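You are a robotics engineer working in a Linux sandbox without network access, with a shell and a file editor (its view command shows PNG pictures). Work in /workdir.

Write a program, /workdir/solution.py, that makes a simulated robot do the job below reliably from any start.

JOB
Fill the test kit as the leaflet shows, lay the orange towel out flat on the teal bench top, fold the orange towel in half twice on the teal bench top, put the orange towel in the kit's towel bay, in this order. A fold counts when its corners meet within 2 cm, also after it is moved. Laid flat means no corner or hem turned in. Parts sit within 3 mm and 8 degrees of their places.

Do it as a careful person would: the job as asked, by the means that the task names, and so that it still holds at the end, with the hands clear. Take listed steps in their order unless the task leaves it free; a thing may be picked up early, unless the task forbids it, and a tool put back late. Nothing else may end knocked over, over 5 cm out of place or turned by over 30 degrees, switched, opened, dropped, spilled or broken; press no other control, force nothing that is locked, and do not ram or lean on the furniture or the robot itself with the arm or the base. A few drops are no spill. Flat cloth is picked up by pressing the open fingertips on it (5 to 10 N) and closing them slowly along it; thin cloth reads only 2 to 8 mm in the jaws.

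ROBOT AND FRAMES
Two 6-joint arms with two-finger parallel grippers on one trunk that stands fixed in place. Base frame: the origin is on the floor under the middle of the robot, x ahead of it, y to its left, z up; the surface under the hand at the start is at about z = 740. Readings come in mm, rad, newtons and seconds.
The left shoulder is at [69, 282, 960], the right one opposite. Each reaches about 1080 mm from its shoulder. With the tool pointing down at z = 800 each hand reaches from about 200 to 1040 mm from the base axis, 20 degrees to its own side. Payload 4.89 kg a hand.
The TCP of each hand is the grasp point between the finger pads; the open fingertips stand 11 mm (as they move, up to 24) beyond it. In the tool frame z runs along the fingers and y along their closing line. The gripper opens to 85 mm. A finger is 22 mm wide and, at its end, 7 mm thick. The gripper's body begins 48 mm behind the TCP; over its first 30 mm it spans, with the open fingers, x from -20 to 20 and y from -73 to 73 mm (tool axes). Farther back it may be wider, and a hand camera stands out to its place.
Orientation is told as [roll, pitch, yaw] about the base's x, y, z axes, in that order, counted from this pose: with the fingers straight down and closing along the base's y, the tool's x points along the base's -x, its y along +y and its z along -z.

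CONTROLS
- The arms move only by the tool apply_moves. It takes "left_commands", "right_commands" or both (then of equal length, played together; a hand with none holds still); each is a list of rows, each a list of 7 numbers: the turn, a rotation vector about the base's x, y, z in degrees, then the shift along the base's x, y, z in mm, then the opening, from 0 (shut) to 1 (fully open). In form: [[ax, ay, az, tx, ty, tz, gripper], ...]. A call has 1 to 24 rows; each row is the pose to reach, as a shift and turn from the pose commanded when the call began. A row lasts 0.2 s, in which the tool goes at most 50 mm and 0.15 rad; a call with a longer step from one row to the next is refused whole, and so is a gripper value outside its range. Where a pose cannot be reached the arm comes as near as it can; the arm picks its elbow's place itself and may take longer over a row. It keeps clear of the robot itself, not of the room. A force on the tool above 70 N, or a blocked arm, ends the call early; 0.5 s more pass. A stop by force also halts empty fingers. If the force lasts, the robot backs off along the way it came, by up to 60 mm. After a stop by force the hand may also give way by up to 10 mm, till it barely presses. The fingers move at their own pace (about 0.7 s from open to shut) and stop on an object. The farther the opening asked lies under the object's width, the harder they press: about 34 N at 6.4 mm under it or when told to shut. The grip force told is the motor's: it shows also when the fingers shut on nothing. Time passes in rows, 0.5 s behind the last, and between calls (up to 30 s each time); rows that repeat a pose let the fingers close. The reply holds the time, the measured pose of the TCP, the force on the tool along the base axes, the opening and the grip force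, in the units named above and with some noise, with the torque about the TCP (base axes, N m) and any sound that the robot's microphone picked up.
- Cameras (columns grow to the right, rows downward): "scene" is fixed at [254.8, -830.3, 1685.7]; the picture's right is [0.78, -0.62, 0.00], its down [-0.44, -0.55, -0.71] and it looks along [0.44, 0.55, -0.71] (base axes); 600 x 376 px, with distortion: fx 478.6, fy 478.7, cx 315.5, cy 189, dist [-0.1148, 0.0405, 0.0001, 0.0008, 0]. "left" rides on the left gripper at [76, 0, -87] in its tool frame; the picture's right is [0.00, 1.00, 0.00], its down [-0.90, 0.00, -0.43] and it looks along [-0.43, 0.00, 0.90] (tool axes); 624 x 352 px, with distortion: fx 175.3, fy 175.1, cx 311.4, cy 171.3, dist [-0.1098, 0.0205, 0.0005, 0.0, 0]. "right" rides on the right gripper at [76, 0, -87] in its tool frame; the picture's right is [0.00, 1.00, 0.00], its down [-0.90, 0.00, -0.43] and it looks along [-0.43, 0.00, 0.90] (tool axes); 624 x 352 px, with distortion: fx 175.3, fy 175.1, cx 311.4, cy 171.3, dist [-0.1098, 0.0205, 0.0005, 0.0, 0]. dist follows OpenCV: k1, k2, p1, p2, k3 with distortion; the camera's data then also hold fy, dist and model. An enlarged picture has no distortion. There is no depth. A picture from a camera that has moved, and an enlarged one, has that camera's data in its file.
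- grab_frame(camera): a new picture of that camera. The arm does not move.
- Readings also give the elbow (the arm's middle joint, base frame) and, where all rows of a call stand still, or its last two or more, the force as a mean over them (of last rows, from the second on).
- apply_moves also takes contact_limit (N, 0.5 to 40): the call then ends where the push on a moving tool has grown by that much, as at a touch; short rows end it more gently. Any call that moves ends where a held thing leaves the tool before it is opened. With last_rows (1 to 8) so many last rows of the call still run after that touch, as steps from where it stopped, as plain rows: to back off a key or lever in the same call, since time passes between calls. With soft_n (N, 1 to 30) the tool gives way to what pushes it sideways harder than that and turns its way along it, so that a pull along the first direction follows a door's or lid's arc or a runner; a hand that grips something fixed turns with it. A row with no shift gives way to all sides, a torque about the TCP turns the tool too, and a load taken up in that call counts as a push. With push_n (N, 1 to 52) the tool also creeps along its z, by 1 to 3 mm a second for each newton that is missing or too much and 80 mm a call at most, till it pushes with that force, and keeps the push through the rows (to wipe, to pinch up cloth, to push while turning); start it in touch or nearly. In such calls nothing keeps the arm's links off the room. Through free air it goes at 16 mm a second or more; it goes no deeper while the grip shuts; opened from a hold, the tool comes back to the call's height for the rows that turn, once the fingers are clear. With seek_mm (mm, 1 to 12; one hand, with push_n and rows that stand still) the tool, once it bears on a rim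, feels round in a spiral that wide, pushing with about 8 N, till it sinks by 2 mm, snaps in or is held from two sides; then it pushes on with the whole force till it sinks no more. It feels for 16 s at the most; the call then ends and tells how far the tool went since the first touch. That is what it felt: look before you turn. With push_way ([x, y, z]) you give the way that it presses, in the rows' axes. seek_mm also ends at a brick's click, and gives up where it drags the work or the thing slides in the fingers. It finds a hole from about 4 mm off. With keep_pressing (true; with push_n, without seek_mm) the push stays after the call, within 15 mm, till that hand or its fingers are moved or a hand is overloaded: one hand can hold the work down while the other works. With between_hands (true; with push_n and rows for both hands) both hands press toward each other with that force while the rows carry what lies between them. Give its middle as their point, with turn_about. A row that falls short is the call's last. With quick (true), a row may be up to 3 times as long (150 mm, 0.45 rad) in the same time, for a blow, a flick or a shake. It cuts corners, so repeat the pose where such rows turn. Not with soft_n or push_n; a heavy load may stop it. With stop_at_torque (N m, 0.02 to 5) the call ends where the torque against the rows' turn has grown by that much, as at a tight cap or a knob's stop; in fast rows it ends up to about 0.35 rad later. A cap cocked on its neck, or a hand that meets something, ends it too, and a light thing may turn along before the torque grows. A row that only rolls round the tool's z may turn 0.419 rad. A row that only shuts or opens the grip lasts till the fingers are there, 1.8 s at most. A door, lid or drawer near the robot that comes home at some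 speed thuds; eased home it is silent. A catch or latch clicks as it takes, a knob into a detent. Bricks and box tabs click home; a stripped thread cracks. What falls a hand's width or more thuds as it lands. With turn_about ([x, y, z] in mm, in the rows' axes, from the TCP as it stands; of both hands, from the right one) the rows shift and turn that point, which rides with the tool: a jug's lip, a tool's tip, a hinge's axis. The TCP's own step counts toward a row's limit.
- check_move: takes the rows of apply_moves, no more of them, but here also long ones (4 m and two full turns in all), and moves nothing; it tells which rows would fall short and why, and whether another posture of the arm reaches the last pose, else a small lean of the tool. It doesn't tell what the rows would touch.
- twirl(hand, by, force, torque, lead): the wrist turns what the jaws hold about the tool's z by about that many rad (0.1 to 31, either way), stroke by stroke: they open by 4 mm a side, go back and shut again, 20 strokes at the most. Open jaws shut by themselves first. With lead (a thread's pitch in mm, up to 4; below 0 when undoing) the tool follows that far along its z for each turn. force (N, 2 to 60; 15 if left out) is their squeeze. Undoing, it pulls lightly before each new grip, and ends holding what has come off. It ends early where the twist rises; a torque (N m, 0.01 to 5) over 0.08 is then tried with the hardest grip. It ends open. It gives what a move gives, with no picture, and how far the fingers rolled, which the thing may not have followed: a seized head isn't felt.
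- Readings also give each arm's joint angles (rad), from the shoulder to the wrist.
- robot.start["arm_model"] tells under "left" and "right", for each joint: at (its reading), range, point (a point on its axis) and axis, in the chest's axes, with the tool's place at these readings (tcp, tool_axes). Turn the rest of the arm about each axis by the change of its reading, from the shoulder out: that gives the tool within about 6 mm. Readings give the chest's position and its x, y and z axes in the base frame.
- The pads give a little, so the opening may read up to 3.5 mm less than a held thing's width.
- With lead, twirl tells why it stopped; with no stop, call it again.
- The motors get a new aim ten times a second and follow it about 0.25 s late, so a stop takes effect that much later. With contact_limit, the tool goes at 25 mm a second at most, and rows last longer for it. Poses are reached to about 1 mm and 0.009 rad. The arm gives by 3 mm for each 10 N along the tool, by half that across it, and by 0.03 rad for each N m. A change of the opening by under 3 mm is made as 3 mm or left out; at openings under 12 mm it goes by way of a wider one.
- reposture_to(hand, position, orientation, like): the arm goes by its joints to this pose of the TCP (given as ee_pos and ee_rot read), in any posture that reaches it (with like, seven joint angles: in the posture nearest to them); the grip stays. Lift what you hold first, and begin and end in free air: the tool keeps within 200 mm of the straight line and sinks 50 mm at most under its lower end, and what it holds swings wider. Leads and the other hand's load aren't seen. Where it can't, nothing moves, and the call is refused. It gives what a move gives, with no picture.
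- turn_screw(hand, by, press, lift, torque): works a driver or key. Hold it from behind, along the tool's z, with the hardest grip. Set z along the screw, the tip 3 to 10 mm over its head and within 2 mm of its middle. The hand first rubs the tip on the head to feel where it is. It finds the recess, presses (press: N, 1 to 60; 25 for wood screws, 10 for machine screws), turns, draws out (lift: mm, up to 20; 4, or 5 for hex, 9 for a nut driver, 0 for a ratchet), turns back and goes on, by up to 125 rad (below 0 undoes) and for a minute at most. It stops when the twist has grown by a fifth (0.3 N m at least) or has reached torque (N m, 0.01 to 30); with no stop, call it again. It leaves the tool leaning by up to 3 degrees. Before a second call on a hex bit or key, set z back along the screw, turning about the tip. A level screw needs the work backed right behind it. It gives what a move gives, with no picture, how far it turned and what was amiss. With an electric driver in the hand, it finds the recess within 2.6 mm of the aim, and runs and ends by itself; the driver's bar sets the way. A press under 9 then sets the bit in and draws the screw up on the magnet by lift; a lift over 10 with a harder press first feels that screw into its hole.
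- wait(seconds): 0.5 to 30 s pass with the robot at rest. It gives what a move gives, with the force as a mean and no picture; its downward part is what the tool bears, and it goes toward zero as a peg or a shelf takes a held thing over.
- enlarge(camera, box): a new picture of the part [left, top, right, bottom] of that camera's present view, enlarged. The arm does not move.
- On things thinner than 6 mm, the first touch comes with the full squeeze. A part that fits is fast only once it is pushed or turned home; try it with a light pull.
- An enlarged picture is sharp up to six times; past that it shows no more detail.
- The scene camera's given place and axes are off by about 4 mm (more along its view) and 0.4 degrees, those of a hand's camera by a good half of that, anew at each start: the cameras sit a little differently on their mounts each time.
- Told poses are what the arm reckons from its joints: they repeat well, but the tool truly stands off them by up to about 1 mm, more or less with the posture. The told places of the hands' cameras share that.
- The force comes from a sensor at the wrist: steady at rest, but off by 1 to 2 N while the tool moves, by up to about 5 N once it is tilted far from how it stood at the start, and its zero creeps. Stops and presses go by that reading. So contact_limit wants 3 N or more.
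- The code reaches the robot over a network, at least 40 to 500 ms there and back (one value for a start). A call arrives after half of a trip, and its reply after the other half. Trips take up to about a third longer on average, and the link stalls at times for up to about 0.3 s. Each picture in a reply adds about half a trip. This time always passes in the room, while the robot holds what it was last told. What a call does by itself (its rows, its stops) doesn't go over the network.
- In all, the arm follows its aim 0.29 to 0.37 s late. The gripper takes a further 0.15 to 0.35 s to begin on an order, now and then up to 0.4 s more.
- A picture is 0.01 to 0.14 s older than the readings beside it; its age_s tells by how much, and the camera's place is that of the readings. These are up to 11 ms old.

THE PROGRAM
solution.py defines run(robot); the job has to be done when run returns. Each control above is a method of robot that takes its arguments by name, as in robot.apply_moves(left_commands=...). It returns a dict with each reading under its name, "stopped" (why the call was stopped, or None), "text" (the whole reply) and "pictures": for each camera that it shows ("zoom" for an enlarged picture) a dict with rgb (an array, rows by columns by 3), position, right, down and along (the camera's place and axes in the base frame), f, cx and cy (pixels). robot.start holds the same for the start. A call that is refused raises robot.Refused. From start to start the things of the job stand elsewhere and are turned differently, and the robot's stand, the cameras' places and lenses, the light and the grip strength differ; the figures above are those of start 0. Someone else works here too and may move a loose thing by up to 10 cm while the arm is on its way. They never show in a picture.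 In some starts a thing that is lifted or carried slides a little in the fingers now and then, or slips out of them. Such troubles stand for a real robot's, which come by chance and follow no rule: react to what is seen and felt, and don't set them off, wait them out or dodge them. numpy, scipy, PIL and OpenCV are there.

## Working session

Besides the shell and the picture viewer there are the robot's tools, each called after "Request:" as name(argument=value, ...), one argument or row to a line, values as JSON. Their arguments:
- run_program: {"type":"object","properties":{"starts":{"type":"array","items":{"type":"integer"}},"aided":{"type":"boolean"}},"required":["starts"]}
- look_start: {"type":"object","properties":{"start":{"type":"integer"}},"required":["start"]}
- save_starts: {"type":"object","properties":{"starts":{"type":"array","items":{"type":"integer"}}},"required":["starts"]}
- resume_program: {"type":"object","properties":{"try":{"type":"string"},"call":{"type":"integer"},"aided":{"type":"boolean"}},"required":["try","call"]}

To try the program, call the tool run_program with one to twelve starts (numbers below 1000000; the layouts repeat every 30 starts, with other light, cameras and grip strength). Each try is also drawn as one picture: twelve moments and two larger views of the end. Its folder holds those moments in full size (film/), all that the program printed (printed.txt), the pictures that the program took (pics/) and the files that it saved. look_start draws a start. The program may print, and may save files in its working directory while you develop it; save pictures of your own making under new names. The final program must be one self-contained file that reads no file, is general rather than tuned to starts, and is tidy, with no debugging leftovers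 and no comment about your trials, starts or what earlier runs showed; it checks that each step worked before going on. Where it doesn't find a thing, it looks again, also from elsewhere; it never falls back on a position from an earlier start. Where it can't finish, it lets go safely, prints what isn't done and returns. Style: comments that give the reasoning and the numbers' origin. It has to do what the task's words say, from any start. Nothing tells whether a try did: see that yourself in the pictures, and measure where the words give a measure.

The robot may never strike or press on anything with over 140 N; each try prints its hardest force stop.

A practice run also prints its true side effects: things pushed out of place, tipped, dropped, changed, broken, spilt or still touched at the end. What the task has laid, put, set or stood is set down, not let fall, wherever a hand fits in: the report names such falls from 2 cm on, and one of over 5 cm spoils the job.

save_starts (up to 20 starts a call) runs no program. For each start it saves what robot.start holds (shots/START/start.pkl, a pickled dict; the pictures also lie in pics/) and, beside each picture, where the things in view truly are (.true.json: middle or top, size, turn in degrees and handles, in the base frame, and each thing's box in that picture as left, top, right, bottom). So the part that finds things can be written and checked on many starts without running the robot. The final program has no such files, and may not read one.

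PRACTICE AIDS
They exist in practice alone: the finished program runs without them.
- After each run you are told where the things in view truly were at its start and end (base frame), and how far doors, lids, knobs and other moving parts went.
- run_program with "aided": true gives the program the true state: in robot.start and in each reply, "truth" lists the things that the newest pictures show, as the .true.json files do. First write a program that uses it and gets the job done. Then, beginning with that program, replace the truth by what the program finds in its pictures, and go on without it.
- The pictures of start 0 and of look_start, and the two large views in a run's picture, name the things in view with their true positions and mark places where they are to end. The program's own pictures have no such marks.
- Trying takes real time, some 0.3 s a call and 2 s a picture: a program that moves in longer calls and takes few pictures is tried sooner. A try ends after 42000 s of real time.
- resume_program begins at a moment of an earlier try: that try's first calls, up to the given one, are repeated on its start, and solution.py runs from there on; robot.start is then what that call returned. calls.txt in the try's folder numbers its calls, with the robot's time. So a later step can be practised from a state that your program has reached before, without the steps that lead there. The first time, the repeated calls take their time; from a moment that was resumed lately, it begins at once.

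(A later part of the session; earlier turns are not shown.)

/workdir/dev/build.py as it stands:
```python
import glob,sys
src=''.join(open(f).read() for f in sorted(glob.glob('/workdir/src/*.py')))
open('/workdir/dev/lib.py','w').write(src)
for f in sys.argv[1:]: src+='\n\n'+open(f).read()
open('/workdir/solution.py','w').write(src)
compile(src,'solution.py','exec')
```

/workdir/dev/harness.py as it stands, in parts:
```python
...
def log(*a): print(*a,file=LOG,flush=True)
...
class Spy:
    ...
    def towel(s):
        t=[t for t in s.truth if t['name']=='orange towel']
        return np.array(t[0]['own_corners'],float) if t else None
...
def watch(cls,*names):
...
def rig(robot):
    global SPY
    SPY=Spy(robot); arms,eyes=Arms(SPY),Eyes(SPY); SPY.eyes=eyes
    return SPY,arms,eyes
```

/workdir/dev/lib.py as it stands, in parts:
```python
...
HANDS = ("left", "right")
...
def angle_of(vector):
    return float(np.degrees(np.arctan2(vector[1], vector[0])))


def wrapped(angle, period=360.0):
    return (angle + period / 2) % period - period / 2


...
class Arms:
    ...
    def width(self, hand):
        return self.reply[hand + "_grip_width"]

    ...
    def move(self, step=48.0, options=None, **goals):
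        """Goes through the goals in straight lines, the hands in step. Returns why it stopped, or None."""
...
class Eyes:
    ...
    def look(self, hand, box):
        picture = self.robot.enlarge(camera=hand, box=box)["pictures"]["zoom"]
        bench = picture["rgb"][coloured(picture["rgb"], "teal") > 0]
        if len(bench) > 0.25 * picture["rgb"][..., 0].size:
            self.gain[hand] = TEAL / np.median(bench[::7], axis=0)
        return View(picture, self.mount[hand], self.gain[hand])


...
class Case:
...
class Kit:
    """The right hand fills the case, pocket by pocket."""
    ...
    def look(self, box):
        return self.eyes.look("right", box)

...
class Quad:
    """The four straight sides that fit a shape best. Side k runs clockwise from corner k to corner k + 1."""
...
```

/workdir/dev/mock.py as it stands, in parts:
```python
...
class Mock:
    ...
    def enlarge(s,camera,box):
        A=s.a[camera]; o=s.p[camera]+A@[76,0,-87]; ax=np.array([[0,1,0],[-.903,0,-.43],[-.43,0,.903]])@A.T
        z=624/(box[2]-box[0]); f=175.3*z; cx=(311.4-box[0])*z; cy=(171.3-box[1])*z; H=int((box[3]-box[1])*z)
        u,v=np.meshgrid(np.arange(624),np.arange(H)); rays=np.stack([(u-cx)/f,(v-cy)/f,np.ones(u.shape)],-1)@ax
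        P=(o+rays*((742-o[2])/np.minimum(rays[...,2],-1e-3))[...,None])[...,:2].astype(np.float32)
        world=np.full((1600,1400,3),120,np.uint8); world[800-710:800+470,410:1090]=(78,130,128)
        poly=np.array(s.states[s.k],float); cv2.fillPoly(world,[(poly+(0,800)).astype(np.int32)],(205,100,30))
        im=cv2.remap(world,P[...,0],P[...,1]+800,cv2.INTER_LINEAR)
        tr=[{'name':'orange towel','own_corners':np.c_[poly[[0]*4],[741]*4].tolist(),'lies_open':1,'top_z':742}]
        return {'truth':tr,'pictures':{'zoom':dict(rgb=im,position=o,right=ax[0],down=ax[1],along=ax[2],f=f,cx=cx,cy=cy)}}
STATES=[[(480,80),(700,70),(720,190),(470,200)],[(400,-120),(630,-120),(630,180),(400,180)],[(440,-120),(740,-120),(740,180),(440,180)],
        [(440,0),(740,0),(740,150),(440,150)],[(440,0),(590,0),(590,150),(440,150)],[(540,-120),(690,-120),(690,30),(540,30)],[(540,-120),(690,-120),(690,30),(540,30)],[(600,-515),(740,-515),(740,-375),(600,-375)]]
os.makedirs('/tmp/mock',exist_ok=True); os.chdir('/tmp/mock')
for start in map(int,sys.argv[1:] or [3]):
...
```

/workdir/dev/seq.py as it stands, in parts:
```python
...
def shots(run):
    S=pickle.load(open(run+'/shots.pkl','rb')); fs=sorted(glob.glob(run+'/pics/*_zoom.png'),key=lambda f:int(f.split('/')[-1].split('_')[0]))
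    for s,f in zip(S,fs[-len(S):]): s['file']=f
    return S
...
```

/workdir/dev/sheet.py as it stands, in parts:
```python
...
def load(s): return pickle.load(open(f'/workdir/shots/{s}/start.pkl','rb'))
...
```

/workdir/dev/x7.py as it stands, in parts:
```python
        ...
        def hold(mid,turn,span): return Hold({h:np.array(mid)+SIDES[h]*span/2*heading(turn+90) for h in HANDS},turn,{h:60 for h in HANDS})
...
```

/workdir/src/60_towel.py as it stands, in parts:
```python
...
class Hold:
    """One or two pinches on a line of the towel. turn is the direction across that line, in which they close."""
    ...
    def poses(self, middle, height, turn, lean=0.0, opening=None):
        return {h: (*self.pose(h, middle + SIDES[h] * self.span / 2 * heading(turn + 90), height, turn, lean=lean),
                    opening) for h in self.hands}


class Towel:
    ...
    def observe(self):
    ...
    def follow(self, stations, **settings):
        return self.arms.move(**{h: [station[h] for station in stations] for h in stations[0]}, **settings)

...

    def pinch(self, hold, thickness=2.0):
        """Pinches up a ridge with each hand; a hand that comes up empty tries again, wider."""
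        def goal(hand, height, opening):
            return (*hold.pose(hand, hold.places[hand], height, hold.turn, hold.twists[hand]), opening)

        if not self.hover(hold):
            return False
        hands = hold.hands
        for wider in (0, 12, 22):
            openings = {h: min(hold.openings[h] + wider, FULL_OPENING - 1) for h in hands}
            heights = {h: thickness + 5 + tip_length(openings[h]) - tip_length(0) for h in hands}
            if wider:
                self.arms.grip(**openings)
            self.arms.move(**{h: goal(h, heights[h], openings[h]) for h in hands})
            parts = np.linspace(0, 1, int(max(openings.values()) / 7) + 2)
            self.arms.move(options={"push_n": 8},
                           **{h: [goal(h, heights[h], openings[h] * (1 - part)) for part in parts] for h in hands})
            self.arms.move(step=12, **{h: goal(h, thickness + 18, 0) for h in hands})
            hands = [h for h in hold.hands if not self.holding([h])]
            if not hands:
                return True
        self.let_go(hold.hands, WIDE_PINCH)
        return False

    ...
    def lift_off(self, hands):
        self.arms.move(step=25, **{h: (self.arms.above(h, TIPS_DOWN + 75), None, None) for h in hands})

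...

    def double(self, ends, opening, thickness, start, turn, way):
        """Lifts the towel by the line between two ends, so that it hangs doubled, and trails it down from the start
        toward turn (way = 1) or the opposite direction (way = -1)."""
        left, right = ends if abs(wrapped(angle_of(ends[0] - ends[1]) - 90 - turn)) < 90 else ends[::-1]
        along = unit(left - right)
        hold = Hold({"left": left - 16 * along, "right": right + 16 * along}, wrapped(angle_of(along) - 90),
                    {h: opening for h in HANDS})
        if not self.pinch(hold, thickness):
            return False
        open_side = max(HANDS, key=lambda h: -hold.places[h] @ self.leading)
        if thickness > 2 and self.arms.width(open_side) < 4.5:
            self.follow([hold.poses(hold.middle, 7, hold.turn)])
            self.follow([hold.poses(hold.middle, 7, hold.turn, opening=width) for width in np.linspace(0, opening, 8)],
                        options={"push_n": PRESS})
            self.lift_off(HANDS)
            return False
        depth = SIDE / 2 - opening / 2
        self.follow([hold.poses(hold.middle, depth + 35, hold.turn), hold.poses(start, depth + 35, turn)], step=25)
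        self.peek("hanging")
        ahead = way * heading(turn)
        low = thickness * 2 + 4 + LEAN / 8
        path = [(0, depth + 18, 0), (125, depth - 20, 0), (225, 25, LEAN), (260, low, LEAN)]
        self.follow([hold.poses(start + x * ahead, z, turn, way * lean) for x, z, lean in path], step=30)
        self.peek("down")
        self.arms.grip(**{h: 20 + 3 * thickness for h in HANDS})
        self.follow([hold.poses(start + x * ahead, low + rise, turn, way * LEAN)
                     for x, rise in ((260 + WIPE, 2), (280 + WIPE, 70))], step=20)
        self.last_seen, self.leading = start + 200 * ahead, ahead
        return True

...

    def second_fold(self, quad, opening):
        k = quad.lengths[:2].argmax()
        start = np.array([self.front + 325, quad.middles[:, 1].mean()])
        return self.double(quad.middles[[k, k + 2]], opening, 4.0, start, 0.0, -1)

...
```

View /workdir/out/a.png

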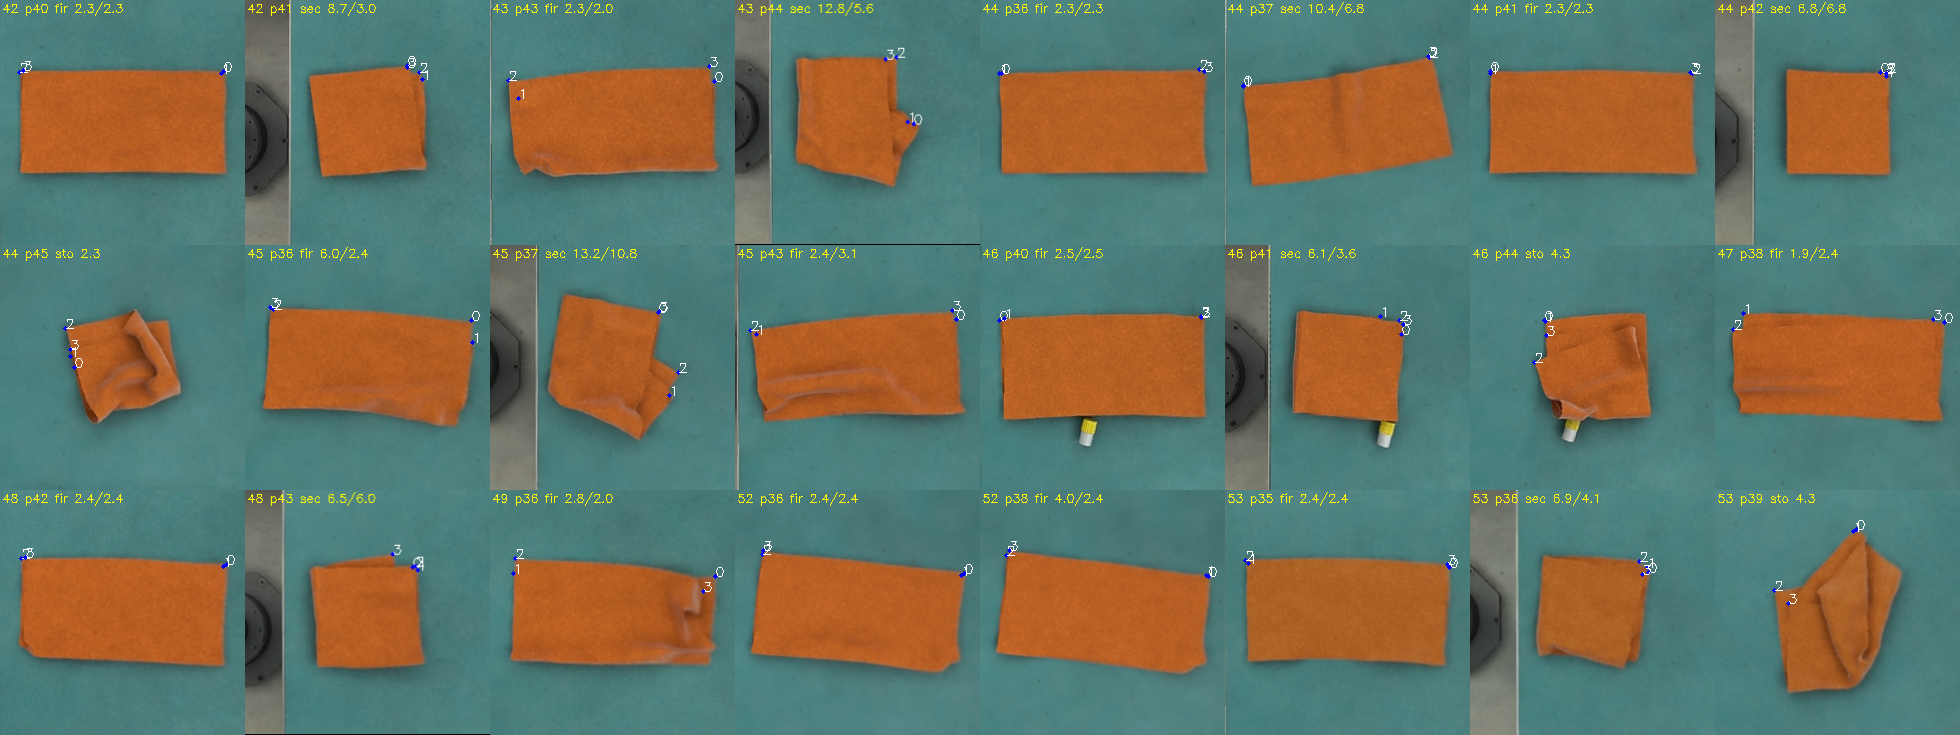

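```bash
cd /workdir
grep -nE '^  #(16[6-9]|17[0-4]) ' runs/017_start31/log.txt | cut -c1-150; sed -n '168,174p' runs/017_start31/calls.txt | cut -c1-120; grep -E 'lane|calibrate ->' runs/017_start31/log.txt; python3 - <<'E'
import pickle
S=pickle.load(open('runs/017_start31/shots.pkl','rb')); print(S[42]['mount'].tolist(),[ (t['name'],t.get('centre'),t.get('yaw',t.get('turn'))) for t in S[50]['truth'] if 'green' in t['name'] or 'case' in t['name']])
E
cat src/30_kit_vision.py src/40_kit.py
```

```text
286:  #166 pic40 right [[639, 249, 770], [342, 247, 769], [338, 257, 772], [634, 250, 771]] open 0.09 top 917.0
287:  #167 t279.8 r1701 n13 L[618.2, -9.1, 772.9] F[-0.3, 1.4, -0.6] w2.4 R[356.8, -9.0, 772.9] F[1.2, 0.4, -0.7] w2.4  
288:  #168 pic41 right [[639, 128, 741], [342, 128, 741], [338, 130, 747], [634, 130, 743]] open 0.49 top 767.0
289:  #169 t281.7 r1727 n1 L[618.2, -8.9, 772.9] F[-0.4, 1.5, -0.5] w26.4 R[356.8, -8.8, 772.9] F[1.0, 0.2, -0.4] w26.4  
290:  #170 t283.5 r1738 n5 L[617.5, -39.0, 842.9] F[-0.1, 0.5, -1.5] w26.4 R[356.7, -38.9, 842.9] F[0.7, 0.4, -0.7] w26.4  
293:  #171 t287.1 r1750 n14 L[449.6, 391.3, 1049.9] F[-0.6, -0.7, 0.1] w85.1 R[502.3, 61.6, 1079.9] F[0.5, 0.3, -0.4] w85.1  
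294:  #172 pic42 right [[639, 128, 741], [342, 128, 741], [338, 131, 747], [634, 131, 742]] open 0.5 top 756.0
297:  #173 pic43 right [[639, 128, 741], [342, 128, 741], [338, 131, 747], [634, 131, 742]] open 0.5 top 756.0
300:  #174 t291.4 r1766 n15 L[487.9, 115.8, 853.5] F[-0.2, -0.3, 0.4] w53.9 R[488.3, 0.6, 854.0] F[0.4, 0.0, -0.5] w54.3  
168 279.9 s enlarge
169 281.7 s apply_moves
170 283.5 s apply_moves
171 287.1 s apply_moves
172 287.2 s enlarge
173 287.5 s enlarge
174 291.4 s apply_moves
lane (array([ 489.48867847, -108.74540031]), array([489.48867847, 261.25459969]))
[1.6710146491619526, -1.4067608745515248, -4.3300297815657, 0.00018319561470572635, 0.00012451035379894263, -0.0016913486405446664] [('green test gauge', [437.0, -297.0, 767.0], -89.0), ('test kit case', [508.0, -298.0, 754.0], -90.0)]


# ---------------------------------------------------------------- the kit and its parts

# Heights were felt with the arm, sizes measured in calibrated pictures. The case's frame has its origin in
# the green pocket, with x toward the towel bay.
FOAM = BENCH + 24
POCKET_FLOOR = BENCH + 12
CASE_OUTLINE = ((-93, -108), (235, 108))
FOAM_OUTLINE = ((-88, -103), (39, 103))
BAY_MIDDLE = np.array([135.0, 0.0])

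# kind: height, outer radius, width where it is gripped
PARTS = {"red": (30, 26, 52), "green": (30, 26, 52), "blue": (30, 26, 52),
         "large": (32, 16, 22.5), "medium": (32, 13.5, 18.9), "small": (32, 11, 15.1),
         "coupling": (36, 10, 19.5)}
GAUGES = ("red", "green", "blue")
ADAPTERS = ("large", "medium", "small")

# In the leaflet's order: kind, place in the case, radius of the pocket.
POCKETS = [("red", (0, -68), 26.6), ("green", (0, 0), 26.6), ("blue", (0, 68), 26.6),
           ("large", (-65, -82), 16.7), ("medium", (-65, -15), 14.2), ("small", (-65, 52), 11.75),
           ("coupling", (-65, -48), 9.75), ("coupling", (-65, 18), 9.75), ("coupling", (-65, 84), 9.75)]

DIAL_RADIUS, DIAL_HEIGHT = 21.7, 29.0
NEEDLE_ANGLE = 135.0     # of the resting needle when the dial reads upright from the front of the case
HEXAGON_ANGLE = 90.0     # the leaflet shows the adapters' corners pointing along the row


class Case:
    def __init__(self, origin, yaw):
        self.origin, self.yaw = np.asarray(origin, float), float(yaw)

    def point(self, local):
        return self.origin + turned(local, self.yaw)

    def covers(self, point, margin=0.0):
        local = turned(point - self.origin, -self.yaw)
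        return bool((local > np.array(CASE_OUTLINE[0]) - margin).all()
                    and (local < np.array(CASE_OUTLINE[1]) + margin).all())


def find_case(view):
    """Matches the case's drawing (pale foam with dark pockets, bench all round it) to a view from high up."""
    plan = Plan(view, view.place[:2] - (380, 620), view.place[:2] + (480, 620), FOAM, 3.0)
    hsv = cv2.cvtColor(plan.rgb, cv2.COLOR_RGB2HSV)
    foam = ((hsv[..., 1] < 45) & (hsv[..., 2] > 105) & (hsv[..., 2] < 200)).astype(np.float32)
    teal = np.where(plan.seen, coloured(plan.rgb, "teal"), 0.5).astype(np.float32)
    offsets = np.stack(np.meshgrid(np.arange(-60, 100), np.arange(-80, 80)), -1) * plan.grain

    def within(local, outline, margin=0):
        return ((local > np.array(outline[0]) - margin) & (local < np.array(outline[1]) + margin)).all(-1)

    def contrast(field, plus, minus):
        kernel = (plus / plus.sum() - minus / minus.sum()).astype(np.float32)
        return cv2.filter2D(field, -1, kernel, anchor=(60, 80), borderType=cv2.BORDER_REPLICATE)

    def match(yaw):
        local = turned(offsets, -yaw)
        holes = np.any([np.linalg.norm(local - place, axis=-1) < radius for _, place, radius in POCKETS], axis=0)
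        block = within(local, FOAM_OUTLINE)
        walls = within(local, FOAM_OUTLINE, 7) & ~block
        box = within(local, CASE_OUTLINE)
        score = (contrast(foam, block & ~holes, holes | walls)
                 + contrast(teal, within(local, CASE_OUTLINE, 24) & ~box, box))
        _, best, _, cell = cv2.minMaxLoc(score)
        return best, yaw, cell

    rough = max(match(yaw) for yaw in range(-28, 29, 7))[1]
    score, yaw, cell = max(match(rough + change) for change in (-3, -1.5, 0, 1.5, 3))
    return Case(plan.point(cell), yaw) if score > 0.9 else None


def pocket_rims(view, case, numbers, span):
    field = whiteness(view.rgb)
    return [(n, rim_pixels(view, field, case.point(POCKETS[n][1]), POCKETS[n][2], FOAM, span)) for n in numbers]


def rim_errors(view, case, rims):
    errors = [np.linalg.norm(view.on_plane(pixels, FOAM) - case.point(POCKETS[n][1]), axis=1) - POCKETS[n][2]
              for n, pixels in rims]
    # Blur makes all dark holes look smaller alike.
    pooled = np.concatenate(errors)
    shrink = np.clip(pooled, -1.5, 1.0).mean() if len(pooled) else 0.0
    return [e - shrink for e in errors]


def refine_case(view, case, empty, spans=(6, 2.5)):
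    """Fits the case to the rims of its empty pockets; also gives the share of each rim that agrees."""
    for span in spans:
        rims = pocket_rims(view, case, empty, span)
        before = case.yaw

        def errors(q):
            # With one pocket left the yaw is not observable, so it is held lightly where it was.
            return np.concatenate(rim_errors(view, Case(q[:2], q[2]), rims) + [[0.3 * (q[2] - before)]])

        q = np.array([*case.origin, case.yaw])
        for scale in (span / 3, 0.4):
            q = least_squares(errors, q, loss="cauchy", f_scale=scale).x
        case = Case(q[:2], q[2])
    return case, {n: np.sum(np.abs(e) < 0.8) / 48 for n, e in zip(empty, rim_errors(view, case, rims))}


def fit_mount(views, case):
    """The camera's mount error that makes all views of the empty pockets agree, and the case's place.

    The pockets leave only 0.75 mm a side while the mount is off by several mm. Views from opposite wrist
    angles separate the mount's shift from the case's place, and the pockets' spacing fixes the height.
    """
    everything = range(len(POCKETS))
    rims = [pocket_rims(view, refine_case(view, case, everything, (7, 3))[0], everything, 2.0) for view in views]
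    spread = np.array([3, 3, 3, 0.005, 0.005, 0.005])

    def errors(q):
        found = [0.3 * q[:6]]
        for view, seen in zip(views, rims):
            view.remount(q[:6] * spread)
            # A far view has coarser pixels and counts for less.
            found += [e * 200 / (view.place[2] - FOAM) for e in rim_errors(view, Case(q[6:8], q[8]), seen)]
        return np.concatenate(found)

    fit = least_squares(errors, [0] * 6 + [*case.origin, case.yaw], loss="soft_l1", f_scale=0.4)
    errors(fit.x)
    return fit.x[:6] * spread, Case(fit.x[6:8], fit.x[8]), float(np.median(np.abs(fit.fun)))


class Part:
    """A part standing with its foot at the height base; turn is its needle's or hexagon's angle, if known."""

    def __init__(self, kind, place, base=BENCH, turn=None):
        self.kind, self.place, self.base, self.turn = kind, np.asarray(place, float), base, turn
        self.height, self.radius, self.width = PARTS[kind]


def family(kind):
    """Adapters are told apart for sure only from close by."""
    return "adapter" if kind in ADAPTERS else kind


def adapter_outline(view, part, turn, plan):
    """The adapter's silhouette: a hexagon 12 mm high under a slightly tapering stub."""
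    hexagon = part.place + turned(circle(part.radius, 6), turn)
    stub = [at(part.place + circle(part.width / 2 + grow, 20), part.base + z) for grow, z in ((0.3, 12), (-0.5, 32))]
    mask = np.zeros(plan.seen.shape, np.uint8)
    for solid in ([at(hexagon, part.base), at(hexagon, part.base + 12)], stub):
        cells = plan.cell(view.on_plane(view.pixels(np.vstack(solid)), plan.z))
        cv2.fillConvexPoly(mask, cv2.convexHull(np.round(cells * 16).astype(np.int32)), 1, shift=4)
    return mask


def filled(mask):
    return ndimage.binary_fill_holes(mask).astype(np.uint8)


def spot_parts(view, low, high, base=BENCH):
    """The parts in a stretch of the view, each to within a few mm."""
    plan = Plan(view, low, high, base + 30, 1.0)
    parts = []
    white = ((whiteness(plan.rgb) > 165) & plan.seen).astype(np.float32)
    distance = np.linalg.norm(np.mgrid[-27:28, -27:28], axis=0)
    face, ring = distance < 19, (distance > 23) & (distance < 26)
    dial = cv2.filter2D(white, -1, (face / face.sum() - ring / ring.sum()).astype(np.float32))
    for _ in range(6):
        _, score, _, cell = cv2.minMaxLoc(dial)
        if score < 0.45:
            break
        cv2.circle(dial, cell, 40, 0, -1)
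        place = plan.point(cell)
        tint = [np.median(plan.sample(plan.rgb[..., c].astype(float), place + circle(24.5))) for c in range(3)]
        if np.ptp(tint) > 18 and max(tint) - np.median(tint) > 10:
            parts.append(Part(GAUGES[int(np.argmax(tint))], place, base))

    teal = coloured(plan.rgb, "teal")
    for colour, middle in (("yellow", 28), ("brass", 13)):
        mask = filled(cv2.morphologyEx(coloured(plan.rgb, colour), cv2.MORPH_CLOSE, plan.disc(3)))
        count, labels, stats, centres = cv2.connectedComponentsWithStats(
            cv2.morphologyEx(mask, cv2.MORPH_OPEN, plan.disc(9)))
        for n in range(1, count):
            area = stats[n, cv2.CC_STAT_AREA]
            if not 130 < area < 1700:
                continue
            # The leaflet's drawings and the floor's markings have the same colours, but no bench round them.
            if base == BENCH and plan.sample(teal, plan.point(centres[n]) + circle(26)).mean() < 0.25:
                continue
            place = view.on_plane(view.pixels(at(plan.point(centres[n]), plan.z)), base + middle)
            if colour == "yellow":
                parts.append(Part("coupling", place, base))
            else:
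                # Blur thins the mask by about a tenth of its area.
                parts.append(min((Part(kind, place, base) for kind in ADAPTERS),
                                 key=lambda p: abs(0.9 * adapter_outline(view, p, 0, plan).sum() - area)))
    return parts


def needle_angle(view, place, z):
    redness = view.rgb[..., 0] - view.rgb[..., 1:].mean(-1)
    spokes = at(place + circle(1.0, 180)[:, None] * np.arange(4, 15)[:, None], z)
    tint = ndimage.gaussian_filter1d(view.sample(redness, spokes).mean(1), 1.5, mode="wrap")
    return 2.0 * tint.argmax() if tint.max() - np.median(tint) > 5 else None


def measure_part(view, rough):
    """A part's exact place, size and turn from a close view; None unless it stands there upright."""
    top = rough.base + rough.height
    if rough.kind in GAUGES:
        z = rough.base + DIAL_HEIGHT
        place, share = fit_circle(view, -whiteness(view.rgb), rough.place, DIAL_RADIUS, z, (4, 2))
        return Part(rough.kind, place, rough.base, needle_angle(view, place, z)) if share > 0.6 else None
    if rough.kind == "coupling":
        # Only on the side away from the camera does the cap's top edge stand against the background.
        away = unit(rough.place - view.place[:2])
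        place, share = fit_circle(view, -warmth(view.rgb), rough.place, 9.4, top, (6, 2.5),
                                  keep=lambda offsets: offsets @ away > -1)
        return Part("coupling", place, rough.base) if share > 0.6 else None

    plan = Plan(view, rough.place - 40, rough.place + 40, top, 0.4)
    brass = cv2.morphologyEx((warmth(plan.rgb) > 22).astype(np.uint8), cv2.MORPH_OPEN, plan.disc(1.2))
    count, _, stats, centres = cv2.connectedComponentsWithStats(filled(brass) - brass)
    bores = [(plan.point(centres[n]), np.sqrt(stats[n, cv2.CC_STAT_AREA] / np.pi) * plan.grain)
             for n in range(1, count)]
    bores = [(place, radius) for place, radius in bores if 2 < radius < 7 and np.linalg.norm(place - rough.place) < 12]
    if not bores:
        return None
    place = min(bores, key=lambda bore: np.linalg.norm(bore[0] - rough.place))[0]
    # Other warm things beside it would spoil the match, so only the largest outline's surroundings count.
    near = cv2.dilate(adapter_outline(view, Part("large", place, rough.base), 0, plan), plan.disc(7))
    brass = filled(brass) & near & (1 - coloured(plan.rgb, "orange"))

    def overlap(kind, turn):
        outline = adapter_outline(view, Part(kind, place, rough.base), turn, plan)
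        return (outline & brass).sum() / (outline | brass).sum(), kind, turn

    share, kind, turn = max(overlap(kind, turn) for kind in ADAPTERS for turn in range(0, 60, 10))
    share, kind, turn = max(overlap(kind, turn + change) for change in range(-8, 9, 2))
    return Part(kind, place, rough.base, turn) if share > 0.75 else None


# ---------------------------------------------------------------- filling the kit

CLEAR = 1050.0     # a TCP this high passes over the leaflet (265 mm tall)
OVERLAP = 13.0     # parts are held by this much of their top, so the fingers stay above the case's rim
CAMERA_ARM = 76.0  # the camera rides this far behind the TCP
# Places to search from. From the first the camera takes in most of what the right hand can reach.
LOOKOUTS = [(540, -250, 1130), (450, -420, 1130), (650, -330, 1180), (540, -50, 1130)]


def finger_room(place, yaw, opening, obstacles):
    """Least gap between the two fingers (22 mm wide, 7 thick) and the obstacles, given as (place, radius)."""
    room = 99.0
    for centre, radius in obstacles:
        along, across = np.abs(turned(centre - place, -yaw))
        room = min(room, np.hypot(max(along - 11, 0), max(abs(across - opening / 2 - 3.5) - 3.5, 0)) - radius)
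    return room


class Kit:
    """The right hand fills the case, pocket by pocket."""

    def __init__(self, arms, eyes):
        self.arms, self.eyes = arms, eyes
        self.case = None
        self.loose = []
        self.empty = list(range(len(POCKETS)))

    def go(self, *goals, **settings):
        return self.arms.move(right=list(goals), **settings)

    def look(self, box):
        return self.eyes.look("right", box)

    def rise_to(self, position, opening=None):
        """Up first where the hand is low, so that it never sweeps over the parts or into the leaflet."""
        self.go((self.arms.above("right", 880), None, None), (np.array(position, float), facing(), opening))

    def locate_case(self, opening=FULL_OPENING):
        for lookout in LOOKOUTS:
            self.rise_to(lookout, opening)
            view = self.look(WIDE)
            case = find_case(view)
            if case is not None:
                self.case = refine_case(view, case, self.empty)[0] if len(self.empty) > 2 else case
                return view
        raise Unfinished("the kit's case is not to be seen")

    def calibrate(self):
        for _ in range(3):
            views = [self.locate_case()]
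            middle = at(self.case.point((-28, 0)), FOAM + 110)
            self.go((middle, facing(-60), None))
            for yaw in (-90, 90):
                self.go((None, facing(yaw), None))
                views.append(self.look([152, 50, 472, 230]))
            mount, case, error = fit_mount(views, self.case)
            # The views disagree when the case was moved between them.
            if error < 0.35 and np.abs(mount[:3]).max() < 9:
                self.eyes.mount["right"], self.case = mount, case
                return
        raise Unfinished("the views of the case do not agree")

    def survey(self, wanted):
        """Lists the loose parts, looking from several places until one of the wanted family shows."""
        for offset in ((150, 290), (230, 180), (120, 460), (150, 0)):
            self.rise_to(at(self.case.origin + offset, 1130), FULL_OPENING)
            view = self.look([142, 0, 482, 202] if offset == (150, 290) else WIDE)
            self.loose = [p for p in spot_parts(view, view.place[:2] - (220, 480), view.place[:2] + (320, 480))
                          if not self.case.covers(p.place)]
            if any(family(p.kind) == wanted for p in self.loose):
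                return
        raise Unfinished(f"no {wanted} part is to be seen on the bench")

    def neighbours(self, part):
        return [(p.place, p.radius) for p in self.loose if np.linalg.norm(p.place - part.place) > 12]

    def choose_yaws(self, part, number):
        """Wrist angles for taking the part and for setting it in, such that it ends turned as the leaflet shows."""
        seated = [(self.case.point(place), PARTS[kind][2] / 2) for n, (kind, place, _) in enumerate(POCKETS)
                  if n not in self.empty]
        pocket = self.case.point(POCKETS[number][1])
        yaws = np.arange(-120, 121, 2.0)
        taking = np.array([min(finger_room(part.place, y, part.width + 12, self.neighbours(part)), 8) for y in yaws])
        setting = np.array([min(finger_room(pocket, y, part.width + 7, seated), 5) for y in yaws])
        # Room for the fingers comes first, then the part's turn, then the least turning of the wrist. Beside
        # the leaflet, the gripper's wide side and the camera are kept from pointing at it.
        far = part.place[0] - self.case.origin[0] > 220
        cost = (np.abs(yaws - self.arms.yaw("right")) + 2 * far * np.maximum(np.abs(yaws) - 50, 0) - 150 * taking)
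        cost = cost[:, None] - 150 * setting + np.abs(yaws - yaws[:, None]) + 0.3 * np.abs(yaws)
        if part.turn is not None:
            goal, period = (NEEDLE_ANGLE, 360) if part.kind in GAUGES else (HEXAGON_ANGLE, 60)
            miss = np.abs(wrapped(part.turn + yaws - yaws[:, None] - goal - self.case.yaw, period))
            cost = cost + np.minimum(100 * np.maximum(miss - 1, 0), 900)
        take, put = np.unravel_index(cost.argmin(), cost.shape)
        return yaws[take], yaws[put]

    def approach(self, kind):
        """Hovers over a loose part of that kind and measures it there, since it may have been moved."""
        for _ in range(6):
            if not any(family(p.kind) == family(kind) for p in self.loose):
                self.survey(family(kind))
            rough = min((p for p in self.loose if family(p.kind) == family(kind)),
                        key=lambda p: (p.kind != kind, np.linalg.norm(p.place - self.case.origin)))
            self.go((at(rough.place, BENCH + 105), facing(np.clip(self.arms.yaw("right"), -50, 50)), rough.width + 12))
            view = self.look(CLOSE)
            near = [p for p in spot_parts(view, rough.place - 130, rough.place + 130) if not self.case.covers(p.place)]
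            self.loose = near + [p for p in self.loose if p is not rough
                                 and all(np.linalg.norm(p.place - q.place) > 15 for q in near)]
            same = [p for p in near if family(p.kind) == family(kind)]
            found = min(same, key=lambda p: np.linalg.norm(p.place - rough.place), default=None)
            if found is None:
                self.loose = []
            elif np.linalg.norm(found.place - rough.place) < 25:
                part = measure_part(view, found)
                if part is not None:
                    self.loose[self.loose.index(found)] = part
                    return part
        raise Unfinished(f"no upright {kind} part could be found")

    def take(self, part, yaw):
        """Grips the part and returns the TCP's height over its foot, or None if it was not gripped."""
        hold = part.height - OVERLAP + tip_length(part.width)
        over = at(part.place, part.base + hold + OVERLAP + 9)
        legs = [(None, facing(yaw), None)] if abs(yaw - self.arms.yaw("right")) > 20 else []
        self.go(*legs, (over, facing(yaw), part.width + 12))
        blocked = self.go((at(part.place, part.base + hold), None, None), options={"contact_limit": 5})
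        if not blocked:
            self.arms.grip(right=0)
            if abs(self.arms.width("right") - part.width) < 2.5:
                return hold
        self.go((None, None, part.width + 14))
        self.go((self.arms.above("right", part.base + 105), None, None))
        return None

    def holding(self, part):
        return self.arms.width("right") > part.width - 4

    def aim_at_pocket(self, part, number, yaw, hold):
        """Carries the part to the case and measures the pocket's place there; False if the part is lost."""
        # The seated parts stand up to 48 mm over the bench.
        height = BENCH + 53 + hold
        for _ in range(3):
            # Stopping short of the pocket keeps the part out of the camera's line to it.
            post = self.case.point(POCKETS[number][1]) + heading(yaw) * (POCKETS[number][2] + part.radius + 12)
            self.go((self.arms.above("right", height), None, None), (at(post, height), facing(yaw), None))
            if not self.holding(part):
                return False
            view = self.look([187, 50, 437, 236])
            case, shares = refine_case(view, self.case, self.empty)
            if shares[number] > 0.6:
                self.case = case
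                return True
            self.locate_case(opening=None)
        raise Unfinished(f"the pocket for the {part.kind} part is not to be seen")

    def insert(self, part, number, hold):
        """Lowers the held part into its pocket; True if it went down to the pocket's floor."""
        pocket = self.case.point(POCKETS[number][1])
        self.go((at(pocket, self.arms.aim["right"][0][2]), None, None), (at(pocket, FOAM + hold + 7), None, None))
        if not self.holding(part):
            return False
        # The arm stops up to a millimetre off its aim, more than the pocket allows; the way down makes up for it.
        miss = (self.arms.aim["right"][0] - self.arms.position("right"))[:2]
        self.go((at(pocket + miss, POCKET_FLOOR + hold - 3), None, None), step=4, options={"contact_limit": 4})
        if self.arms.position("right")[2] - hold > POCKET_FLOOR + 5 and self.holding(part):
            self.go(*[(None, None, None)] * 3, options={"push_n": 6, "seek_mm": 4})
        return self.arms.position("right")[2] - hold < POCKET_FLOOR + 5 and self.holding(part)

    def release(self, part, height):
        self.arms.grip(right=part.width + 7)
        self.go((self.arms.above("right", height), None, None))

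    def is_seated(self, kind, number):
        """A part left on the foam or on a slant shows its top well off the pocket's middle."""
        view = self.look(CLOSE)
        pocket = self.case.point(POCKETS[number][1])
        part = measure_part(view, Part(kind, pocket, POCKET_FLOOR))
        return part is not None and np.linalg.norm(part.place - pocket) < 3

    def fill(self):
        self.calibrate()
        for _ in range(len(POCKETS) + 10):
            if not self.empty:
                return
            part = self.approach(POCKETS[self.empty[0]][0])
            number = next((n for n in self.empty if POCKETS[n][0] == part.kind), None)
            if number is None:
                self.loose = []
                continue
            take_yaw, put_yaw = self.choose_yaws(part, number)
            hold = self.take(part, take_yaw)
            if hold is None:
                continue
            self.loose.remove(part)
            if not self.aim_at_pocket(part, number, put_yaw, hold):
                self.go((self.arms.above("right", 880), None, FULL_OPENING))
                self.look(WIDE)
                self.loose = []
                continue
            self.insert(part, number, hold)
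            self.release(part, POCKET_FLOOR + 100)
            self.is_seated(part.kind, number)
            self.empty.remove(number)
        raise Unfinished("the kit is not full")
```

```bash
cd /workdir && python3 - <<'E'
s=open('src/60_towel.py').read()
s=s.replace("def pinch(self, hold, thickness=2.0):","def pinch(self, hold, thickness=2.0, force=8):").replace('''self.arms.move(options={"push_n": 8},
                           **{h: [goal''','''self.arms.move(options={"push_n": force},
                           **{h: [goal''')
s=s.replace("def double(self, ends, opening, thickness, start, turn, way):","def double(self, ends, opening, thickness, start, turn, way, force=8, insets=(16, 16)):")
s=s.replace('''{"left": left - 16 * along, "right": right + 16 * along}''','''{"left": left - insets[0] * along, "right": right + insets[1] * along}''')
s=s.replace('''        if not self.pinch(hold, thickness):''','''        if not self.pinch(hold, thickness, force):''')
s=s.replace("def second_fold(self, quad, opening):","def second_fold(self, quad, opening, force, insets):").replace("opening, 4.0, start, 0.0, -1)","opening, 4.0, start, 0.0, -1, force, insets)")
open('src/60_towel.py','w').write(s)
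E
cat > dev/rs.py <<'E'
def resumed(robot,mount,case,front,near,leading):
    global TOUCH,PRESS,LEAN,WIPE,FOLD_PINCH,T,spy,arms,eyes
    TOUCH=(18,0,22); PRESS=6; LEAN,WIPE=0,40; FOLD_PINCH=50.
    spy,arms,eyes=rig(robot); eyes.mount['right']=np.array(mount)
    watch(Towel,'observe','spread','drag','pinch','set_down','wipe_corner','first_fold','second_fold','gather','stow')
    def peek(self,tag,box=[162,40,462,250]):
        old=spy.tag; spy.tag='peek '+tag; eyes.look('right',box); spy.tag=old; print(tag,rel(),[arms.width(h) for h in HANDS])
    Towel.peek=peek
    kit=Kit(arms,eyes); kit.case=Case(*case)
    T=Towel(arms,eyes,kit); T.front=front; T.last_seen=np.array(near,float); T.leading=np.array(leading,float)
def rel():
    C=spy.towel()
    return None if C is None else ((C-[*C[0,:2],740]).astype(int).tolist(),'gap',round(float(max(np.linalg.norm(a-b) for a in C for b in C))))
def see():
    sh=T.observe(); q=Quad(sh)
    m=('share',round(sh.share,3),'sides',q.lengths.round(),'blunt',q.blunt.round(),'rag',round(float(q.ragged)),rel()); log(*m); print(*m)
    return sh,q
M31=[1.671,-1.407,-4.330,0.000183,0.000125,-0.001691]
E
cat > dev/x9.py <<'E'
def run(robot):
    resumed(robot,M31,((437,-297),0),306,(488,58),(0,-1))
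    try:
        sh,q=see()
        if not T.second_fold(q,54.,25,(14,10)):
            sh,q=see(); T.second_fold(q,58.,40,(14,10))
        sh,q=see()
        for kind,opening,force in (('P',70.,25),('T',72.,35)):
            k=(q.outward@T.leading).argmax(); out=q.outward[k]
            if kind=='P': hold=Hold({'right':q.middles[k]-9*out},wrapped(angle_of(out)+90,180)-90*0,{'right':opening})
            else: hold=Hold({'right':q.middles[k]-52*out},wrapped(angle_of(out)+90)-90,{'right':opening})
            if kind=='P': hold.turn=wrapped(angle_of(out)+180,180)-90
            if T.pinch(hold,8.,force):
                T.peek(kind)
                T.follow([hold.poses(hold.middle,10,hold.turn)])
                T.follow([hold.poses(hold.middle,10,hold.turn,opening=w) for w in np.linspace(0,opening,9)],options={'push_n':force})
                T.lift_off(['right'])
            sh,q=see()
    except Exception: print(traceback.format_exc())
E
python3 dev/build.py dev/harness.py dev/rs.py dev/x9.py && cp dev/mock.py dev/mock2.py && python3 - <<'E'
s=open('/workdir/dev/mock2.py').read()
a=s.index('STATES=['); b=s.index("os.makedirs")
s=s[:a]+"STATES=[[(340,-17),(640,-17),(640,131),(340,131)][:4]]*int(os.environ.get('ONE',1))+[[(360,-17),(510,-17),(510,131),(360,131)]]*9\n"+s[b:]
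s=s.replace("410:1090","306:1090")
open('/workdir/dev/mock2.py','w').write(s)
E
python3 dev/mock2.py 3; grep -E '^pinch \(' /tmp/mock/log.txt
```

```text
share 0.507 sides [149. 304. 149. 302.] blunt [1. 1. 1. 1.] rag 1 ([[0, 0, 1], [0, 0, 1], [0, 0, 1], [0, 0, 1]], 'gap', 0)
hanging ([[0, 0, 1], [0, 0, 1], [0, 0, 1], [0, 0, 1]], 'gap', 0) [6.0, 6.0]
down ([[0, 0, 1], [0, 0, 1], [0, 0, 1], [0, 0, 1]], 'gap', 0) [6.0, 6.0]
share 0.255 sides [149. 152. 149. 152.] blunt [2. 1. 1. 1.] rag 1 ([[0, 0, 1], [0, 0, 1], [0, 0, 1], [0, 0, 1]], 'gap', 0)
P ([[0, 0, 1], [0, 0, 1], [0, 0, 1], [0, 0, 1]], 'gap', 0) [np.float64(85.0), 6.0]
share 0.253 sides [150. 152. 149. 149.] blunt [1. 1. 1. 1.] rag 1 ([[0, 0, 1], [0, 0, 1], [0, 0, 1], [0, 0, 1]], 'gap', 0)
T ([[0, 0, 1], [0, 0, 1], [0, 0, 1], [0, 0, 1]], 'gap', 0) [np.float64(85.0), 6.0]
share 0.254 sides [149. 151. 149. 151.] blunt [1. 1. 1. 1.] rag 1 ([[0, 0, 1], [0, 0, 1], [0, 0, 1], [0, 0, 1]], 'gap', 0)
mock time 57 state 3
pinch ({'left': [487.8, 119.5], 'right': [487.2, -5.7]}, 0, {'left': 0.0, 'right': 0.0}, {'left': 54.0, 'right': 54.0}) 4.0 25 
pinch ({'right': [365.7, 59.1]}, -90, {'right': 0.0}, {'right': 70.0}) 8.0 25 
pinch ({'right': [409.1, 58.4]}, -181, {'right': 0.0}, {'right': 72.0}) 8.0 35 
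```

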